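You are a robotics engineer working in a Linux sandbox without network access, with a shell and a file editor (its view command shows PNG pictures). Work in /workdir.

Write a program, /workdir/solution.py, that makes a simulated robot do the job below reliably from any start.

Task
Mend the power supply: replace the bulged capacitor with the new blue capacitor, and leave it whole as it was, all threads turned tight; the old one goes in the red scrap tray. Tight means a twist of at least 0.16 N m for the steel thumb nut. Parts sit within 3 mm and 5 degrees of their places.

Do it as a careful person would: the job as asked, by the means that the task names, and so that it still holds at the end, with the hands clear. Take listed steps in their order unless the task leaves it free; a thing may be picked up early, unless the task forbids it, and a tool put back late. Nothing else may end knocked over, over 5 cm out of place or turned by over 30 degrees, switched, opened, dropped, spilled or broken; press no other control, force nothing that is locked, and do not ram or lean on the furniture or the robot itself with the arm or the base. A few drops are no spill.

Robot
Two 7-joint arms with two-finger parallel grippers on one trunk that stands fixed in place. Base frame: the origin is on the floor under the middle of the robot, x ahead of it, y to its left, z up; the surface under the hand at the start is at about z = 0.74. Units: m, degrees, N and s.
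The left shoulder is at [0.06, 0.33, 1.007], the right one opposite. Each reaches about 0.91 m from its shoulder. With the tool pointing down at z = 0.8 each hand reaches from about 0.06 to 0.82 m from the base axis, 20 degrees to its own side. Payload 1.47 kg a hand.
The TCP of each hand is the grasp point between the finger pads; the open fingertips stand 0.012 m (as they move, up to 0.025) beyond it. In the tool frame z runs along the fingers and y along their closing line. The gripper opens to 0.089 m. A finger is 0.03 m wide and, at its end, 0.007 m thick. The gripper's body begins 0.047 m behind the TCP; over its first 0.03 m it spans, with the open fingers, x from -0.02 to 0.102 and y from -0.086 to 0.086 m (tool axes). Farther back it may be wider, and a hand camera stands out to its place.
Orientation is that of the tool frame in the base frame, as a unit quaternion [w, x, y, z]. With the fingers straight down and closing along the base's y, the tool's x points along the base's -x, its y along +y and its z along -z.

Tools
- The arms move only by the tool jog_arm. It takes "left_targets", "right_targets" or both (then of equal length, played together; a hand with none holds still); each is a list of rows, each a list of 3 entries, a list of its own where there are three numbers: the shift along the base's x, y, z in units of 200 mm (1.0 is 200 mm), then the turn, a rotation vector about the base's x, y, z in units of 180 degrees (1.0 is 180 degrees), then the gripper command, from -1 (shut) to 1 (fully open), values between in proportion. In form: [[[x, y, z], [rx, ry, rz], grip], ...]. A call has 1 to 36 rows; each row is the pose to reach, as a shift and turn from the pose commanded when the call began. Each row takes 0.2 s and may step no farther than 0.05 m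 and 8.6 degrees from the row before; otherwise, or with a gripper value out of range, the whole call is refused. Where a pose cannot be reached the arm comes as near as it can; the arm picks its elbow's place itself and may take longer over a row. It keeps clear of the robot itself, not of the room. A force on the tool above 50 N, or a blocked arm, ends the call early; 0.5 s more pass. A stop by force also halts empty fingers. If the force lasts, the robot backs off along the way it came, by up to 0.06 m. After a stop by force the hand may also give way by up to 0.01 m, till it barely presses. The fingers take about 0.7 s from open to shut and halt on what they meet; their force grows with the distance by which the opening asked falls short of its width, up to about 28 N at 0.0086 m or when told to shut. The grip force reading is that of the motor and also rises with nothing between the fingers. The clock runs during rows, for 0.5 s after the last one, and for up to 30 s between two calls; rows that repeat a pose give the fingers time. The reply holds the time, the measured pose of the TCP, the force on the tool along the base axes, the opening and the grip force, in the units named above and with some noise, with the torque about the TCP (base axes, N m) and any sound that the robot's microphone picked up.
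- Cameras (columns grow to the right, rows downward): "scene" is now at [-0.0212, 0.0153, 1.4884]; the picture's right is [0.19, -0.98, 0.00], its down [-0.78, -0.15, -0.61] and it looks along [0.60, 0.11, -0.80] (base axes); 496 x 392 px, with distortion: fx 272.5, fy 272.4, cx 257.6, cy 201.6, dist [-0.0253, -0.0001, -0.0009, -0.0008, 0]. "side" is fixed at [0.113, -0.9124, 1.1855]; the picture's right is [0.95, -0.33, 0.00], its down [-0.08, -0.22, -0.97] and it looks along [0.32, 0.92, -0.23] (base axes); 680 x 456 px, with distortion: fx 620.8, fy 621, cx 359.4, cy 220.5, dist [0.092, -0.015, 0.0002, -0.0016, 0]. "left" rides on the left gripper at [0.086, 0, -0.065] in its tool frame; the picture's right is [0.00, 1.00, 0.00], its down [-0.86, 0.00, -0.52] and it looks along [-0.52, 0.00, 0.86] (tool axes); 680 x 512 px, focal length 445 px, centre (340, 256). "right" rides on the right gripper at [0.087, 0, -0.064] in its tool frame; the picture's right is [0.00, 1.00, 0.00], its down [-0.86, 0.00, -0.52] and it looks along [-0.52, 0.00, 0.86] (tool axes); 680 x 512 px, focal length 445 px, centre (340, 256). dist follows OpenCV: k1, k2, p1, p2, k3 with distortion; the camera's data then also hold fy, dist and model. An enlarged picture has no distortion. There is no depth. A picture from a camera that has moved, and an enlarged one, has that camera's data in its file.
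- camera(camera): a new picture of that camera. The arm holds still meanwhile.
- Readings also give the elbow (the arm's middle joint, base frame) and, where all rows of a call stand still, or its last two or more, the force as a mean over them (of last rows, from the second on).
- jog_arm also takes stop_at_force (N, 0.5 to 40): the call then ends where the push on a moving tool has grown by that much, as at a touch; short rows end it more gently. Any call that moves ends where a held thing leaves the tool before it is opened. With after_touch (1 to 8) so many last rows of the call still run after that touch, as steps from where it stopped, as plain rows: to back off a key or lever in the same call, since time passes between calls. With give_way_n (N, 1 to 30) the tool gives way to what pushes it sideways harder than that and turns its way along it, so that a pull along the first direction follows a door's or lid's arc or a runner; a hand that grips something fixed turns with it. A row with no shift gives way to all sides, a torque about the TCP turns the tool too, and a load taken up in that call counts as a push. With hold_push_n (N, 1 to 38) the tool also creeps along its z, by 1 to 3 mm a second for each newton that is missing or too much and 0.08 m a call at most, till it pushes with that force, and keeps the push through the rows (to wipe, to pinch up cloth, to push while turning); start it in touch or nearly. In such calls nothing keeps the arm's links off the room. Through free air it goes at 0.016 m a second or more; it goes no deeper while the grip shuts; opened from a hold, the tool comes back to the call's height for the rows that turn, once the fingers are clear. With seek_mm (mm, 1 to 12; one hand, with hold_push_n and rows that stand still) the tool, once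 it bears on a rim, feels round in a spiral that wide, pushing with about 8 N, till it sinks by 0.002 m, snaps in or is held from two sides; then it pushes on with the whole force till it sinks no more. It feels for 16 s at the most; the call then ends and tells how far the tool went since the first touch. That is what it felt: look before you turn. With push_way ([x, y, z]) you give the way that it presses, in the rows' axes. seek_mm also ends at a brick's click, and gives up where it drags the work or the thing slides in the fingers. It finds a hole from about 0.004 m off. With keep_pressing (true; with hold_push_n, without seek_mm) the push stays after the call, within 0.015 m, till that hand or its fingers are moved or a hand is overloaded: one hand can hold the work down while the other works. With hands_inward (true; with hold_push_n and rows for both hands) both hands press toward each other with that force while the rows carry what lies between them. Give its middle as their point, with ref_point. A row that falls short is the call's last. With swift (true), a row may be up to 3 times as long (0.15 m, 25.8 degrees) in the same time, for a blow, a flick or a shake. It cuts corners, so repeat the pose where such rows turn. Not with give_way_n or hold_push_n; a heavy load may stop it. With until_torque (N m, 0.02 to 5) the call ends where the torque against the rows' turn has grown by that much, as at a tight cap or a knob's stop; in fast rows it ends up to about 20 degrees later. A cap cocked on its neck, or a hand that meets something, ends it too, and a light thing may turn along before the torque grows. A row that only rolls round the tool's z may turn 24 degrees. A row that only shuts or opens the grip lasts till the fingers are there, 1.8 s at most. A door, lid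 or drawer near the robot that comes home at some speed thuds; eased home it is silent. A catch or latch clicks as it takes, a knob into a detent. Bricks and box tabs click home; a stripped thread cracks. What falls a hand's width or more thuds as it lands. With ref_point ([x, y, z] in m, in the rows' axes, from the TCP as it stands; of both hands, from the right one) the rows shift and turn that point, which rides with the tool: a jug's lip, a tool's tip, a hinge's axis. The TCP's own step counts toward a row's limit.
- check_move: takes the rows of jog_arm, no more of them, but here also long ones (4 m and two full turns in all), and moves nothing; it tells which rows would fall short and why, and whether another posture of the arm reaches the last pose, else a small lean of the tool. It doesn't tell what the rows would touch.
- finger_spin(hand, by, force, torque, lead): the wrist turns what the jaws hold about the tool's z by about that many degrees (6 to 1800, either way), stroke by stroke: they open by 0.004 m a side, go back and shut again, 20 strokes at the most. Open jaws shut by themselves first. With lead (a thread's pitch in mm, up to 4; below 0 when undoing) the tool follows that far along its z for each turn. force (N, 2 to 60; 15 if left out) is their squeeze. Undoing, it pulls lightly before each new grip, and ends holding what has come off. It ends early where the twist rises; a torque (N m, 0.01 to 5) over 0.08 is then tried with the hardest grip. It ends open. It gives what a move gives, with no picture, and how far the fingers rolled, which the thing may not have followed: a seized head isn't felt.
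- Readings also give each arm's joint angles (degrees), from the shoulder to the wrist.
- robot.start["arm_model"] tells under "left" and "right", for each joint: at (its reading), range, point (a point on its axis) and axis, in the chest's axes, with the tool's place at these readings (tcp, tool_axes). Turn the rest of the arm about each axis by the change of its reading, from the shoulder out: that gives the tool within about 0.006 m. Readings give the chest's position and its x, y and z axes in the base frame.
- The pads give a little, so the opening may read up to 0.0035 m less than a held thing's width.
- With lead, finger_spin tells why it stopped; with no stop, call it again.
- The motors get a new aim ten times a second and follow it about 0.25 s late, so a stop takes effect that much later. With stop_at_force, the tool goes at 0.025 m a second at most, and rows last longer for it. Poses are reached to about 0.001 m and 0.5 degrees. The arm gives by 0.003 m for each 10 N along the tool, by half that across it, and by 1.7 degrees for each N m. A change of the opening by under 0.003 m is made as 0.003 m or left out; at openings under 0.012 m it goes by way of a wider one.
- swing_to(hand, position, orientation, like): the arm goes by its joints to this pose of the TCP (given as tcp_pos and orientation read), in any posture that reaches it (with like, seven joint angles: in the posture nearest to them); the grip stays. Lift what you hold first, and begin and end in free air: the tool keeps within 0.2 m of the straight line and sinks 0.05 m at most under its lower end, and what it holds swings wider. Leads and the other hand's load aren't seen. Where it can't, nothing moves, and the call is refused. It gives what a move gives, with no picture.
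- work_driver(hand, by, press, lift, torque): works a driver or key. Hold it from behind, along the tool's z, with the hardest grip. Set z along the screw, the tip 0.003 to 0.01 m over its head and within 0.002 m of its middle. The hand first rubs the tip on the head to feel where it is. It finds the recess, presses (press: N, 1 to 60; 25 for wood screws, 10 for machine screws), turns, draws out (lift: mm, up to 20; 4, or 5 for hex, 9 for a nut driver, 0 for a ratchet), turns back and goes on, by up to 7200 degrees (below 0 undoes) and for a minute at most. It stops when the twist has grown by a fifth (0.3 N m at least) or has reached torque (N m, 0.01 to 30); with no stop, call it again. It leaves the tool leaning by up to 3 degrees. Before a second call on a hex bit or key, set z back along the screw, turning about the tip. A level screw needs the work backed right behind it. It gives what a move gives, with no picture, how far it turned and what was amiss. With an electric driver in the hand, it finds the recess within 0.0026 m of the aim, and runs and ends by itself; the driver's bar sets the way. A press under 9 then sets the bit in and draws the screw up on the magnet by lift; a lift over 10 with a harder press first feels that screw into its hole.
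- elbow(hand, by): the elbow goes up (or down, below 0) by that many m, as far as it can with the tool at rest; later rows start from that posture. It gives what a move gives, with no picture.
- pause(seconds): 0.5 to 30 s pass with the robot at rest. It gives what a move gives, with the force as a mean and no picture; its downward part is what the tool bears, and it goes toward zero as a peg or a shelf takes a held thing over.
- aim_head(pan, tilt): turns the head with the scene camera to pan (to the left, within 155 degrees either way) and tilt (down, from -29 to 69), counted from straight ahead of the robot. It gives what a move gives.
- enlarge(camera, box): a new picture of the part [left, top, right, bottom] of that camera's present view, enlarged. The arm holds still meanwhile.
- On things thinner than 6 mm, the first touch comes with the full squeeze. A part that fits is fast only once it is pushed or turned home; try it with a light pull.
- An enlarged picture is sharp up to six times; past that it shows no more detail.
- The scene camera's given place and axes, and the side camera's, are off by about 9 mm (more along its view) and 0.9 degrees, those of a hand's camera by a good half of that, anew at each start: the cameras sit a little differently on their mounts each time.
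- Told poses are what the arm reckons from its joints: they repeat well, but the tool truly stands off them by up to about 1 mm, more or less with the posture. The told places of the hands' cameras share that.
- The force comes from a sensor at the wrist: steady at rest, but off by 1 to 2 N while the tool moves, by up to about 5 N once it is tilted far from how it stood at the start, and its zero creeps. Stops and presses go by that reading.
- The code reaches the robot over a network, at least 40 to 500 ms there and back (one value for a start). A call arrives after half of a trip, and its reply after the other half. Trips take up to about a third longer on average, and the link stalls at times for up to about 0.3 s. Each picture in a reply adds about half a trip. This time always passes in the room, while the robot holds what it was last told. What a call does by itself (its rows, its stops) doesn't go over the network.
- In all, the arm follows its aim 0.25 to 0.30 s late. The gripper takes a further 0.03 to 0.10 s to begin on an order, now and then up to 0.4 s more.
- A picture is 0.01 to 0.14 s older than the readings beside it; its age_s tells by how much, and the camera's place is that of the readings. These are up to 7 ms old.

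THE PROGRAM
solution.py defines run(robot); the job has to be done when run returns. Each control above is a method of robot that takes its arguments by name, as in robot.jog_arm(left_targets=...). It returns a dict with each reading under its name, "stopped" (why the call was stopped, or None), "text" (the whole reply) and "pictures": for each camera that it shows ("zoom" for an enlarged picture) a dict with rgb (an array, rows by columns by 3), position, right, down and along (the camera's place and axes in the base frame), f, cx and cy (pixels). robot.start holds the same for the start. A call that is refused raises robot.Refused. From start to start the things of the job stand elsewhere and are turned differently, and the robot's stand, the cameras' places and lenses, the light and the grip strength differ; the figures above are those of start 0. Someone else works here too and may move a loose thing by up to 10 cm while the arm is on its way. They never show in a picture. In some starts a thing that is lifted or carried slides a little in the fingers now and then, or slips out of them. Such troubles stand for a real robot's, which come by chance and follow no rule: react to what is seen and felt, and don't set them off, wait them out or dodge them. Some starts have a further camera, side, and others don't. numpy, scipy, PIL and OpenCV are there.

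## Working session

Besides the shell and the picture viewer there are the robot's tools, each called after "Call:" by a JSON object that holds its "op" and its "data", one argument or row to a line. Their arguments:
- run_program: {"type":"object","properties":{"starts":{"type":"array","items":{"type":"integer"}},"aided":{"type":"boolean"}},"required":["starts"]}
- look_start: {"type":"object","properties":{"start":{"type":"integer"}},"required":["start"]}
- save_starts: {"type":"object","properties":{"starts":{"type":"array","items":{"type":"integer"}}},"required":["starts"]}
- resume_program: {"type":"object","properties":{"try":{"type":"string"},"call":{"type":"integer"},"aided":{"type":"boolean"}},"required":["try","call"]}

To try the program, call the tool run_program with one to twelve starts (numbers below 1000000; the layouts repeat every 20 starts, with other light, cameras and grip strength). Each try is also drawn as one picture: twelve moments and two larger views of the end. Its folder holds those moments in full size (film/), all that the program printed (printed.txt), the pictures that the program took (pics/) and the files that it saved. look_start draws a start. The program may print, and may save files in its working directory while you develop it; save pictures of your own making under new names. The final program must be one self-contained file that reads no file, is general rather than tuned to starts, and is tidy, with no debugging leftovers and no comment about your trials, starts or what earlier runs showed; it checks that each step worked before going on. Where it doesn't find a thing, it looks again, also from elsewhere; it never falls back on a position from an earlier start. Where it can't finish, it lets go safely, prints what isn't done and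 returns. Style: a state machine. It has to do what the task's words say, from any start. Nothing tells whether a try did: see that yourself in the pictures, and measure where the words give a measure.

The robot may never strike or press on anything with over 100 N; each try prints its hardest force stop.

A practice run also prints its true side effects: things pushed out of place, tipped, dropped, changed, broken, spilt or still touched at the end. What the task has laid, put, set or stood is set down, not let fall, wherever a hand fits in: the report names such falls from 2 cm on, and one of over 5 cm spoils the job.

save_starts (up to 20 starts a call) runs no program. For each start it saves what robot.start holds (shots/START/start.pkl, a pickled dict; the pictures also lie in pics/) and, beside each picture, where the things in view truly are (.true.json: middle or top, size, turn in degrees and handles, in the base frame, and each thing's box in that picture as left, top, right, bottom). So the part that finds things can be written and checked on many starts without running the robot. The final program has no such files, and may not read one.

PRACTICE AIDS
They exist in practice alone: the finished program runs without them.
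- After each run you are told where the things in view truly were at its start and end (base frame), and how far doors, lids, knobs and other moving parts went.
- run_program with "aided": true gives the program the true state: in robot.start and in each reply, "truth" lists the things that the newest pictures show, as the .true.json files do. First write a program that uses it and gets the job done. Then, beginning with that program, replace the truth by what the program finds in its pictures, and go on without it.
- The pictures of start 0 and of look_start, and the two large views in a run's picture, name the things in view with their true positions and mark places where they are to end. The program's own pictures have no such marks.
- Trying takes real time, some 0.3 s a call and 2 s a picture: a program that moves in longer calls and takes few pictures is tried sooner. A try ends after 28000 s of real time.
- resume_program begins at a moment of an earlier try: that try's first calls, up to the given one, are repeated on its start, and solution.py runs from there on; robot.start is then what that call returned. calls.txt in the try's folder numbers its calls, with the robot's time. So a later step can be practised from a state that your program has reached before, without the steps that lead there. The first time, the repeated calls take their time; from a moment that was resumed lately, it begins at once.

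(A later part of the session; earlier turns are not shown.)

```bash
cd /workdir && ls && wc -l src/*.py && cat dev/build.sh && cat dev/debug.py && cat src/10_head.py src/20_arm.py
```

```text
__pycache__
dev
pics
runs
shots
solution.py
src
start0
  171 src/10_head.py
  177 src/20_arm.py
  217 src/30_picture.py
   25 src/35_shapes.py
   35 src/40_calib.py
   38 src/45_find.py
  274 src/50_parts.py
  596 src/60_job.py
 1533 total
#!/bin/bash
# build.sh [final | dev | resume RUN CALL]
cd /workdir
cat src/[0-9]*.py > solution.py
[ "$1" = final ] && exit 0
cat dev/debug.py >> solution.py
[ -n "$EXTRA" ] && cat $EXTRA >> solution.py
if [ "$1" = resume ]; then python3 - "$2" "$3" >> solution.py <<'PY'
import sys,pickle,base64
d=pickle.load(open(f'/workdir/runs/{sys.argv[1]}/snap/{sys.argv[2]}.pkl','rb')); m=pickle.load(open('/workdir/shots/0/start.pkl','rb'))['arm_model']
print('_RESUME=%r'%base64.b64encode(pickle.dumps((d,m,int(sys.argv[2])))))
PY
fi
python3 -m py_compile solution.py


# ================= dev only
import pickle, os, traceback, time as _time
np.set_printoptions(precision=4, suppress=True, linewidth=170)
_N=[0]; _P=[0]; _LOG=[]
def _dump(name,obj):
    if not os.environ.get('REPLAY'):
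        with open(name,'ab') as f: pickle.dump(obj,f)
def log(*a):
    line=' '.join(str(x) for x in a)
    if os.environ.get('REPLAY'): _print(line)
    else:
        with open('log.txt','a') as f: f.write(line+'\n')
import builtins
_print=builtins.print
def print(*a):
    log('PRINT',*a)
    if not os.environ.get('REPLAY') and not str(a[0]).startswith('twist '): _print(_N[0],*a)
_call0=Link.call
def _call(self,name,**kw):
    r=_call0(self,name,**kw); _N[0]+=1
    rec={k:v for k,v in r.items() if k!='pictures'}
    rec['pictures']={c:dict(p,rgb=None) for c,p in r.get('pictures',{}).items()}
    for p in r.get('pictures',{}).values(): p['n']=_N[0]
    _dump('rec.pkl',(name,kw,rec))
    if name=='jog_arm':
        h='left' if 'left_targets' in kw else 'right'; rows=kw[h+'_targets']; T=Pose(np.array(r[h+'_tcp_pos']),Rotation.from_quat(np.roll(r[h+'_orientation'],-1)).as_matrix()); y,l=split_axes(T.axes)
        log(f"  {_N[0]} t={r['t']:.1f} {h[0]} n={len(rows)} d={(np.array(rows[-1][0])*200).round(1)} r={np.linalg.norm(rows[-1][1])*180:.1f} {({k:v for k,v in kw.items() if 'targets' not in k and k!='push_way'}) or ''} p={T.pos} y={y:.1f} l={l[:2].round(1)} F={r[h+'_force']} Tz={r[h+'_wrist_torque'][2]} w={r[h+'_gripper_width']} g={r[h+'_gripper_force']} J7={r[h+'_joint angles'][6]:.0f} J4={r[h+'_joint angles'][3]:.0f}", ('STOP '+r['stopped'][:110]) if r.get('stopped') else '', *[l for l in r['text'].split('\n') if l.startswith('heard') or 'short' in l])
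    else: log(f"  {_N[0]} {name} {kw}")
    return r
Link.call=_call
_NAMES={id(v):k for k,v in list(globals().items()) if isinstance(v,Shape)}
_find0=Picture.find
def _find(self,shape,pose,radius,*a,**k):
    t=_time.process_time(); s=_find0(self,shape,pose,radius,*a,**k)
    _dump('fits.pkl',(self.data.get('n'),_NAMES[id(shape)],self.eye,self.axes,s.pose.pos,s.pose.axes,s.merit,s.seen))
    log(f"     fit {_NAMES[id(shape)]} pic{self.data.get('n')} r={radius:.2f} {s.pose.pos} d={((s.pose.pos-pose.pos)*1000).round(1)} yaw={s.pose.yaw:.2f} sup={s.support:.2f} seen={s.seen:.2f} tint={s.tint:.2f} {'OK' if s.sure else 'no'} {_time.process_time()-t:.1f}s")
    return s
Picture.find=_find
def _wrap(name):
    f=getattr(Repair,name)
    def g(self,*a,**k):
        if name!='plan': log(f"== {name} {self.part.name if self.part else ''} (call {_N[0]}, t={self.link.readings['t']:.0f})")
        if name=='plan' and not os.environ.get('REPLAY'):
            os.makedirs('snap',exist_ok=True); robot,scene=self.link.robot,self.scene; rd=self.link.readings; self.link.robot=self.scene=self.link.readings=None
            try: pickle.dump(_freeze(self),open(f'snap/{_N[0]}.pkl','wb'))
            finally: self.link.robot,self.scene,self.link.readings=robot,scene,rd
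        return f(self,*a,**k)
    setattr(Repair,name,g)
def _freeze(J):
    B=J.bench; P=lambda p:p and (p.pos,p.axes)
    return dict(arm=J.arms.index(J.arm),scrapped=J.scrapped,supply=P(B.supply),front=B.front,left=B.left,
        arms=[(a.opening,a.mount,P(a.supply)) for a in J.arms],
        parts=[(P(p.home),P(p.pose),P(p.spot),p.fitted,p.arm and J.arms.index(p.arm),p.pitch,p.twist) for p in B.parts])
def _thaw(J,d):
    B=J.bench; P=lambda p:p and Pose(*p)
    J.arm=J.arms[d['arm']]; J.scrapped=d['scrapped']; B.supply=P(d['supply']); B.front=d['front']; B.left=d['left']
    for a,(o,m,s) in zip(J.arms,d['arms']): a.opening,a.mount,a.supply=o,m,P(s)
    for p,(h,po,sp,f,a,pi,tw) in zip(B.parts,d['parts']): p.home,p.pose,p.spot,p.fitted,p.arm,p.pitch,p.twist=P(h),P(po),P(sp),f,(None if a is None else J.arms[a]),pi,tw
for _s in State:
    if _s is not State.DONE: _wrap(_s.name.lower())
_RESUME=None
def run(robot):
    if 'arm_model' in robot.start: _dump('start.pkl',{k:v for k,v in robot.start.items() if k!='pictures'})
    try:
        if _RESUME:
            import base64
            d,model,n=pickle.loads(base64.b64decode(_RESUME)); robot.start.setdefault('arm_model',model); _N[0]=n
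            J=Repair(robot); _thaw(J,d); J.run(State.PLAN)
        else: Repair(robot).run()
    except Exception:
        print(traceback.format_exc()[-900:])
"""Replace the bulged capacitor of the power supply and close the supply up again.

Lengths are in m, angles in degrees, places in the robot's base frame. The sizes below describe the parts
and the gripper; where things stand is always taken from the cameras.
"""
import itertools
import math
from collections import Counter
from dataclasses import dataclass
from enum import Enum, auto

import cv2
import numpy as np
from scipy import ndimage
from scipy.optimize import least_squares
from scipy.spatial.transform import Rotation

BENCH_Z = 0.74
DECK_Z = BENCH_Z + 0.051
CAP_TOP_Z = BENCH_Z + 0.098
STUD_TIP_Z = BENCH_Z + 0.120
NUT_TOP_Z = BENCH_Z + 0.125
STUD_SPAN, SOCKET_PITCH, HOLE_RADIUS = 0.164, 0.046, 0.004
CAP_RADIUS, CAP_LENGTH, CAP_DISC_RADIUS = 0.0135, 0.054, 0.0103
PLUG_RADIUS, PLUG_LENGTH = 0.0065, 0.010
NUT_RADIUS, NUT_HEIGHT, NUT_BORE_RADIUS, THREAD_PITCH = 0.01185, 0.014, 0.003, 0.001
TIGHT = 0.16

JAW_OPEN = 0.0888
HOVER = 0.065
UP = np.array([0.0, 0.0, 1.0])


class Trouble(Exception):
    """A step did not work; the state machine decides what follows."""


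# ---------------------------------------------------------------- geometry

def heading(angle):
    return np.array([math.cos(math.radians(angle)), math.sin(math.radians(angle)), 0.0])


def bearing(vector):
    return math.degrees(math.atan2(vector[1], vector[0]))


def wrap(angle, period=360.0):
    return (angle + period / 2) % period - period / 2


def turn(vector):
    """Rotation matrix of a rotation vector given in degrees."""
    return Rotation.from_rotvec(np.asarray(vector, float), degrees=True).as_matrix()


def turn_between(start, end):
    """Rotation vector in degrees that takes one set of axes to another."""
    return Rotation.from_matrix(end @ start.T).as_rotvec(degrees=True)


def at_height(point, z):
    return np.array([point[0], point[1], z])


def flat_distance(a, b):
    return math.hypot(a[0] - b[0], a[1] - b[1])


@dataclass(frozen=True, eq=False)
class Pose:
    """A frame: its origin and its axes as columns."""
    pos: np.ndarray
    axes: np.ndarray

    @staticmethod
    def level(pos, yaw=0.0):
        return Pose(np.asarray(pos, float), turn(UP * yaw))

    @property
    def yaw(self):
        return bearing(self.axes[:, 0])

    def outer(self, points):
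        """Points given in this frame, in the base frame."""
        return np.asarray(points, float) @ self.axes.T + self.pos

    def inner(self, points):
        """Points given in the base frame, in this frame."""
        return (np.asarray(points, float) - self.pos) @ self.axes

    def __matmul__(self, other):
        return Pose(self.outer(other.pos), self.axes @ other.axes)

    def inverse(self):
        return Pose(self.inner(np.zeros(3)), self.axes.T)

    def moved(self, shift=(0, 0, 0), rotation=(0, 0, 0)):
        return Pose(self.pos + shift, turn(rotation) @ self.axes)

    def at(self, z):
        return Pose(at_height(self.pos, z), self.axes)

    def near(self, other, distance, angle):
        return np.linalg.norm(self.pos - other.pos) < distance and np.linalg.norm(turn_between(self.axes, other.axes)) < angle


def line(start, end, step):
    """Poses after start, straight to a point."""
    count = math.ceil(np.linalg.norm(end - start.pos) / step)
    return [start.moved((end - start.pos) * t) for t in np.linspace(0, 1, count + 1)[1:]]


def screw(start, centre, angle, swing, lead=THREAD_PITCH):
    """Poses from start round the vertical through centre, rising as on a right-hand thread."""
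    angles = np.linspace(0, angle, math.ceil(abs(angle) / swing) + 1)
    return [Pose(centre + turn(UP * a) @ (start.pos - centre) + UP * lead * a / 360, turn(UP * a) @ start.axes) for a in angles]


def tool_axes(yaw, pitch=0.0):
    """Fingers down with the camera behind them as seen along yaw; pitch lifts the camera."""
    return turn(UP * yaw) @ turn([0, pitch, 0]) @ np.diag([-1.0, 1.0, -1.0])


def split_axes(axes):
    """Split a tool orientation into a yaw and the lean (a level rotation vector) that follows it."""
    normal = np.cross(-UP, axes[:, 2])
    lean = normal / max(np.linalg.norm(normal), 1e-9) * math.degrees(math.acos(np.clip(-axes[2, 2], -1, 1)))
    return bearing(-(turn(-lean) @ axes)[:, 0]), lean


def circle(radius, z=0.0, x=0.0, count=32):
    angles = np.linspace(0, 2 * math.pi, count, endpoint=False)
    return np.stack([x + radius * np.cos(angles), radius * np.sin(angles), np.full(count, z)], axis=1)


def oblong(length, width, z=0.0, corner=0.0):
    """The outline of a level rectangle, with its corners cut back by corner."""
    points = [[x * (length / 2 - corner * cut), y * (width / 2 - corner * (1 - cut)), z]
              for x, y in ((1, 1), (-1, 1), (-1, -1), (1, -1)) for cut in ((0, 1)[::x * y] if corner else (0,))]
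    return np.array(points)


def lattice(xs, ys, zs):
    return np.array(list(itertools.product(xs, ys, zs)), float)


def tip_length(width):
    """How far the fingertips stand beyond the TCP at this opening."""
    return math.sqrt(0.055 ** 2 - (width / 2 - 0.009) ** 2) - 0.0299


def finger_points(width, side):
    """Outline of one finger and its links in the tool frame, from the tip back."""
    gap, tip = width / 2, tip_length(width)
    finger = [(0.015, gap + depth, tip - back) for back, thick in ((0, 0.007), (0.01, 0.013), (0.026, 0.013), (0.042, 0.015))
              for depth in (0, thick)]
    links = [(0.011, gap + 0.015 + t * (min(0.036, 0.071 - gap)), (tip - 0.040) * (1 - t) - 0.048 * t) for t in (0.3, 0.65, 1)]
    return np.array([(x * across, side * y, z) for x, y, z in finger + links for across in (-1, 0, 1)])


HAND_BODY = np.vstack([lattice((-0.026, 0, 0.026), np.linspace(-0.052, 0.052, 5), (-0.047,)),
                       lattice((-0.038, 0.038), np.linspace(-0.052, 0.052, 5), (-0.08, -0.115, -0.15)),
                       lattice((-0.057,), (-0.017, 0.017), (-0.084, -0.12)),
                       lattice((0.05, 0.08, 0.109), (-0.022, 0, 0.022), (-0.064, -0.10)),
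                       lattice((-0.05, 0.05), (-0.05, 0.05), (-0.19, -0.24, -0.29))])


def hand_points(width):
    """Points on the surface of the whole hand in the tool frame: fingers, body, camera and wrist."""
    return np.vstack([finger_points(width, 1), finger_points(width, -1), HAND_BODY])


# ---------------------------------------------------------------- the robot

class Link:
    """Passes calls to the robot and keeps its latest readings."""

    def __init__(self, robot):
        self.robot = robot
        self.readings = robot.start

    def call(self, name, **arguments):
        try:
            reply = getattr(self.robot, name)(**arguments)
        except self.robot.Refused as refusal:
            raise Trouble(f"{name} was refused: {refusal}") from refusal
        if "left_tcp_pos" in reply:
            self.readings = reply
        return reply


class Arm:
    STRETCH, WRIST_OFFSET, WRIST_TO_TCP = 0.649, 0.076, 0.247

    def __init__(self, link, side):
        self.link, self.side = link, side
        self.sign = 1 if side == "left" else -1
        start = link.robot.start
        self.shoulder = np.array(start["chest position"]) + start["arm_model"][side]["point"][0]
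        self.opening = JAW_OPEN
        self.load_width = None
        self.mount = np.zeros(6)
        self.supply = None
        self.aim, self.samples = self.pose, 1.0

    def reading(self, name):
        return np.array(self.link.readings[f"{self.side}_{name}"], float)

    @property
    def pose(self):
        return Pose(self.reading("tcp_pos"), Rotation.from_quat(np.roll(self.reading("orientation"), -1)).as_matrix())

    @property
    def width(self):
        return float(self.reading("gripper_width"))

    @property
    def support(self):
        """The upward force on the tool."""
        return float(self.reading("force")[2])

    @property
    def loaded(self):
        return self.load_width is not None and self.width > self.load_width - 0.007

    @property
    def rest_pose(self):
        place = self.shoulder + [0.27, 0.11 * self.sign, 0.07]
        return Pose(place, tool_axes(self.easy_yaw(place)))

    def easy_yaw(self, point):
        """The yaw that leaves the last joint in the middle of its range over this point."""
        return bearing(point - self.shoulder) + 180

    def wrist_angle(self, pose):
        """About how far the last joint stands from its middle in this pose (counter-clockwise from above)."""
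        return wrap(split_axes(pose.axes)[0] - self.easy_yaw(pose.outer([0, 0, -self.WRIST_TO_TCP])))

    def spare_reach(self, pose):
        """How much farther the arm could stretch in this pose."""
        inward, along = self.shoulder - pose.outer([0, 0, -self.WRIST_TO_TCP]), pose.axes[:, 2]
        across = at_height(inward, 0.0) - along * (at_height(inward, 0.0) @ along)
        return self.STRETCH - np.linalg.norm(inward - self.WRIST_OFFSET * across / np.linalg.norm(across))

    def strain(self, pose, lift=0.0):
        """How awkward a pose is, also when raised by lift; infinite where the arm should not go."""
        spare = min(self.spare_reach(pose), self.spare_reach(pose.moved(UP * lift)))
        wrist, middle = abs(self.wrist_angle(pose)), pose.outer([0, 0, -self.WRIST_TO_TCP])
        if (spare < 0.01 or wrist > 150 or flat_distance(middle, self.shoulder) < 0.24 or middle[0] < 0.22
                or middle[1] * self.sign < -0.25):
            return math.inf
        return max(0.0, 0.08 - spare) * 15 + max(0.0, wrist - 100) / 60

    def way_to(self, pose):
        """A small cost for the way from the present pose."""
        now = self.pose
        swing = abs(self.wrist_angle(pose) - self.wrist_angle(now))
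        return 0.5 * flat_distance(now.pos, pose.pos) + min(swing, 40) / 150 + swing / 1000

    def drawn_in(self, pose):
        """The pose, moved toward the shoulder as far as it takes to reach it."""
        for _ in range(3):
            pose = pose.moved(heading(self.easy_yaw(pose.pos)) * max(0.0, 0.015 - self.spare_reach(pose)))
        return pose

    def route(self, start, end, step=0.04, swing=8.0):
        """Poses after start up to end, turning the way that keeps the last joint in its range."""
        (yaw0, lean0), (yaw1, lean1) = split_axes(start.axes), split_axes(end.axes)
        joint = self.sign * self.reading("joint angles")[6]
        wanted = self.wrist_angle(end) - joint + wrap(self.easy_yaw(end.pos) - self.easy_yaw(start.pos))
        spin = wanted + wrap(yaw1 - yaw0 - wanted)
        count = math.ceil(max(np.linalg.norm(end.pos - start.pos) / step, 1e-6,
                              math.hypot(spin, 1.3 * np.linalg.norm(lean1 - lean0)) / swing))
        return [Pose(start.pos + (end.pos - start.pos) * t, turn(lean0 + (lean1 - lean0) * t) @ tool_axes(yaw0 + spin * t))
                for t in np.linspace(0, 1, count + 1)[1:]]

    def follow(self, path, **options):
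        """Go from the present aim through poses. Tells whether a stop that was asked for ended the way."""
        grip = float(np.clip(2 * self.opening / JAW_OPEN - 1, -1, 1))
        for first in range(0, len(path), 36):
            origin, rows, last = self.aim, [], np.zeros(3)
            for pose in path[first:first + 36]:
                rotation = turn_between(origin.axes, pose.axes)
                if np.linalg.norm(rotation - last) > 180:
                    rotation *= 1 - 360 / np.linalg.norm(rotation)
                rows.append([((pose.pos - origin.pos) / 0.2).tolist(), (rotation / 180).tolist(), grip])
                last = rotation
            stopped = self.link.call("jog_arm", **{f"{self.side}_targets": rows}, **options)["stopped"]
            self.reckon(pose, bool(stopped) or "hold_push_n" in options)
            if self.load_width is not None and not self.loaded:
                raise Trouble(f"the load left the {self.side} hand")
            if stopped and not {"stop_at_force", "until_torque", "seek_mm"} & set(options):
                raise Trouble(f"the {self.side} arm was stopped: {stopped}")
            if stopped:
                return True
        return False

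    def reckon(self, aim, cut_short):
        """Keep track of the pose that the arm aims at. Every move ends a little off it, so readings are averaged."""
        pose = self.pose
        if cut_short or not pose.near(aim, 0.0035, 1.5):
            aim, self.samples = pose, 0.5
        elif aim is not self.aim and np.linalg.norm(self.reading("force")) < 2.5:
            self.samples = min(self.samples + 1, 5)
            aim = aim.moved((pose.pos - aim.pos) / self.samples, turn_between(aim.axes, pose.axes) / self.samples)
        self.aim = aim

    def rise(self, height, step=0.02):
        self.follow(line(self.aim, self.aim.pos + UP * height, step))

    def feel(self, goal, gentle=0.008, force=3.0):
        """Line up with a pose and go straight down or up to it, the last stretch slowly. Tells whether it met something."""
        for _ in range(2):
            start = goal.at(self.aim.pos[2])
            way = goal.pos - start.pos
            turning_point = start.moved(way * max(0.0, 1 - gentle / max(np.linalg.norm(way), 1e-6)))
            path = self.route(self.aim, start, step=0.02) + line(start, turning_point.pos, 0.02) + line(turning_point, goal.pos, 0.0012)
            if not self.follow(path, stop_at_force=force):
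                return False
            if abs(goal.pos[2] - self.pose.pos[2]) < gentle + 0.001:
                break
        return True

    def press(self, force, rows=4, **options):
        """Push straight down with a force."""
        self.follow([self.aim] * rows, hold_push_n=force, push_way=(-UP).tolist(), **options)

    def raise_elbow(self):
        """Bring the elbow back over the line from shoulder to wrist, where the joints have most room."""
        if abs(self.reading("joint angles")[2]) > 15:
            self.link.call("elbow", hand=self.side, by=0.2)
            self.reckon(self.pose, True)

    def jaws(self, opening):
        self.opening, self.load_width = opening, None
        self.follow([self.aim])

    def squeeze(self, width):
        """Shut the jaws on a thing of this width."""
        self.jaws(0.0)
        if not -0.005 < self.width - width < 0.003:
            raise Trouble(f"the {self.side} jaws stand at {self.width * 1000:.0f} mm, not at {width * 1000:.0f}")
        self.load_width = width

    def look(self, past_fingers=True):
        data = self.link.call("camera", camera=self.side)["pictures"][self.side]
        return Picture(data, self.mount, [self.pose.outer(finger_points(self.width, side)) for side in (1, -1) if past_fingers])
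```

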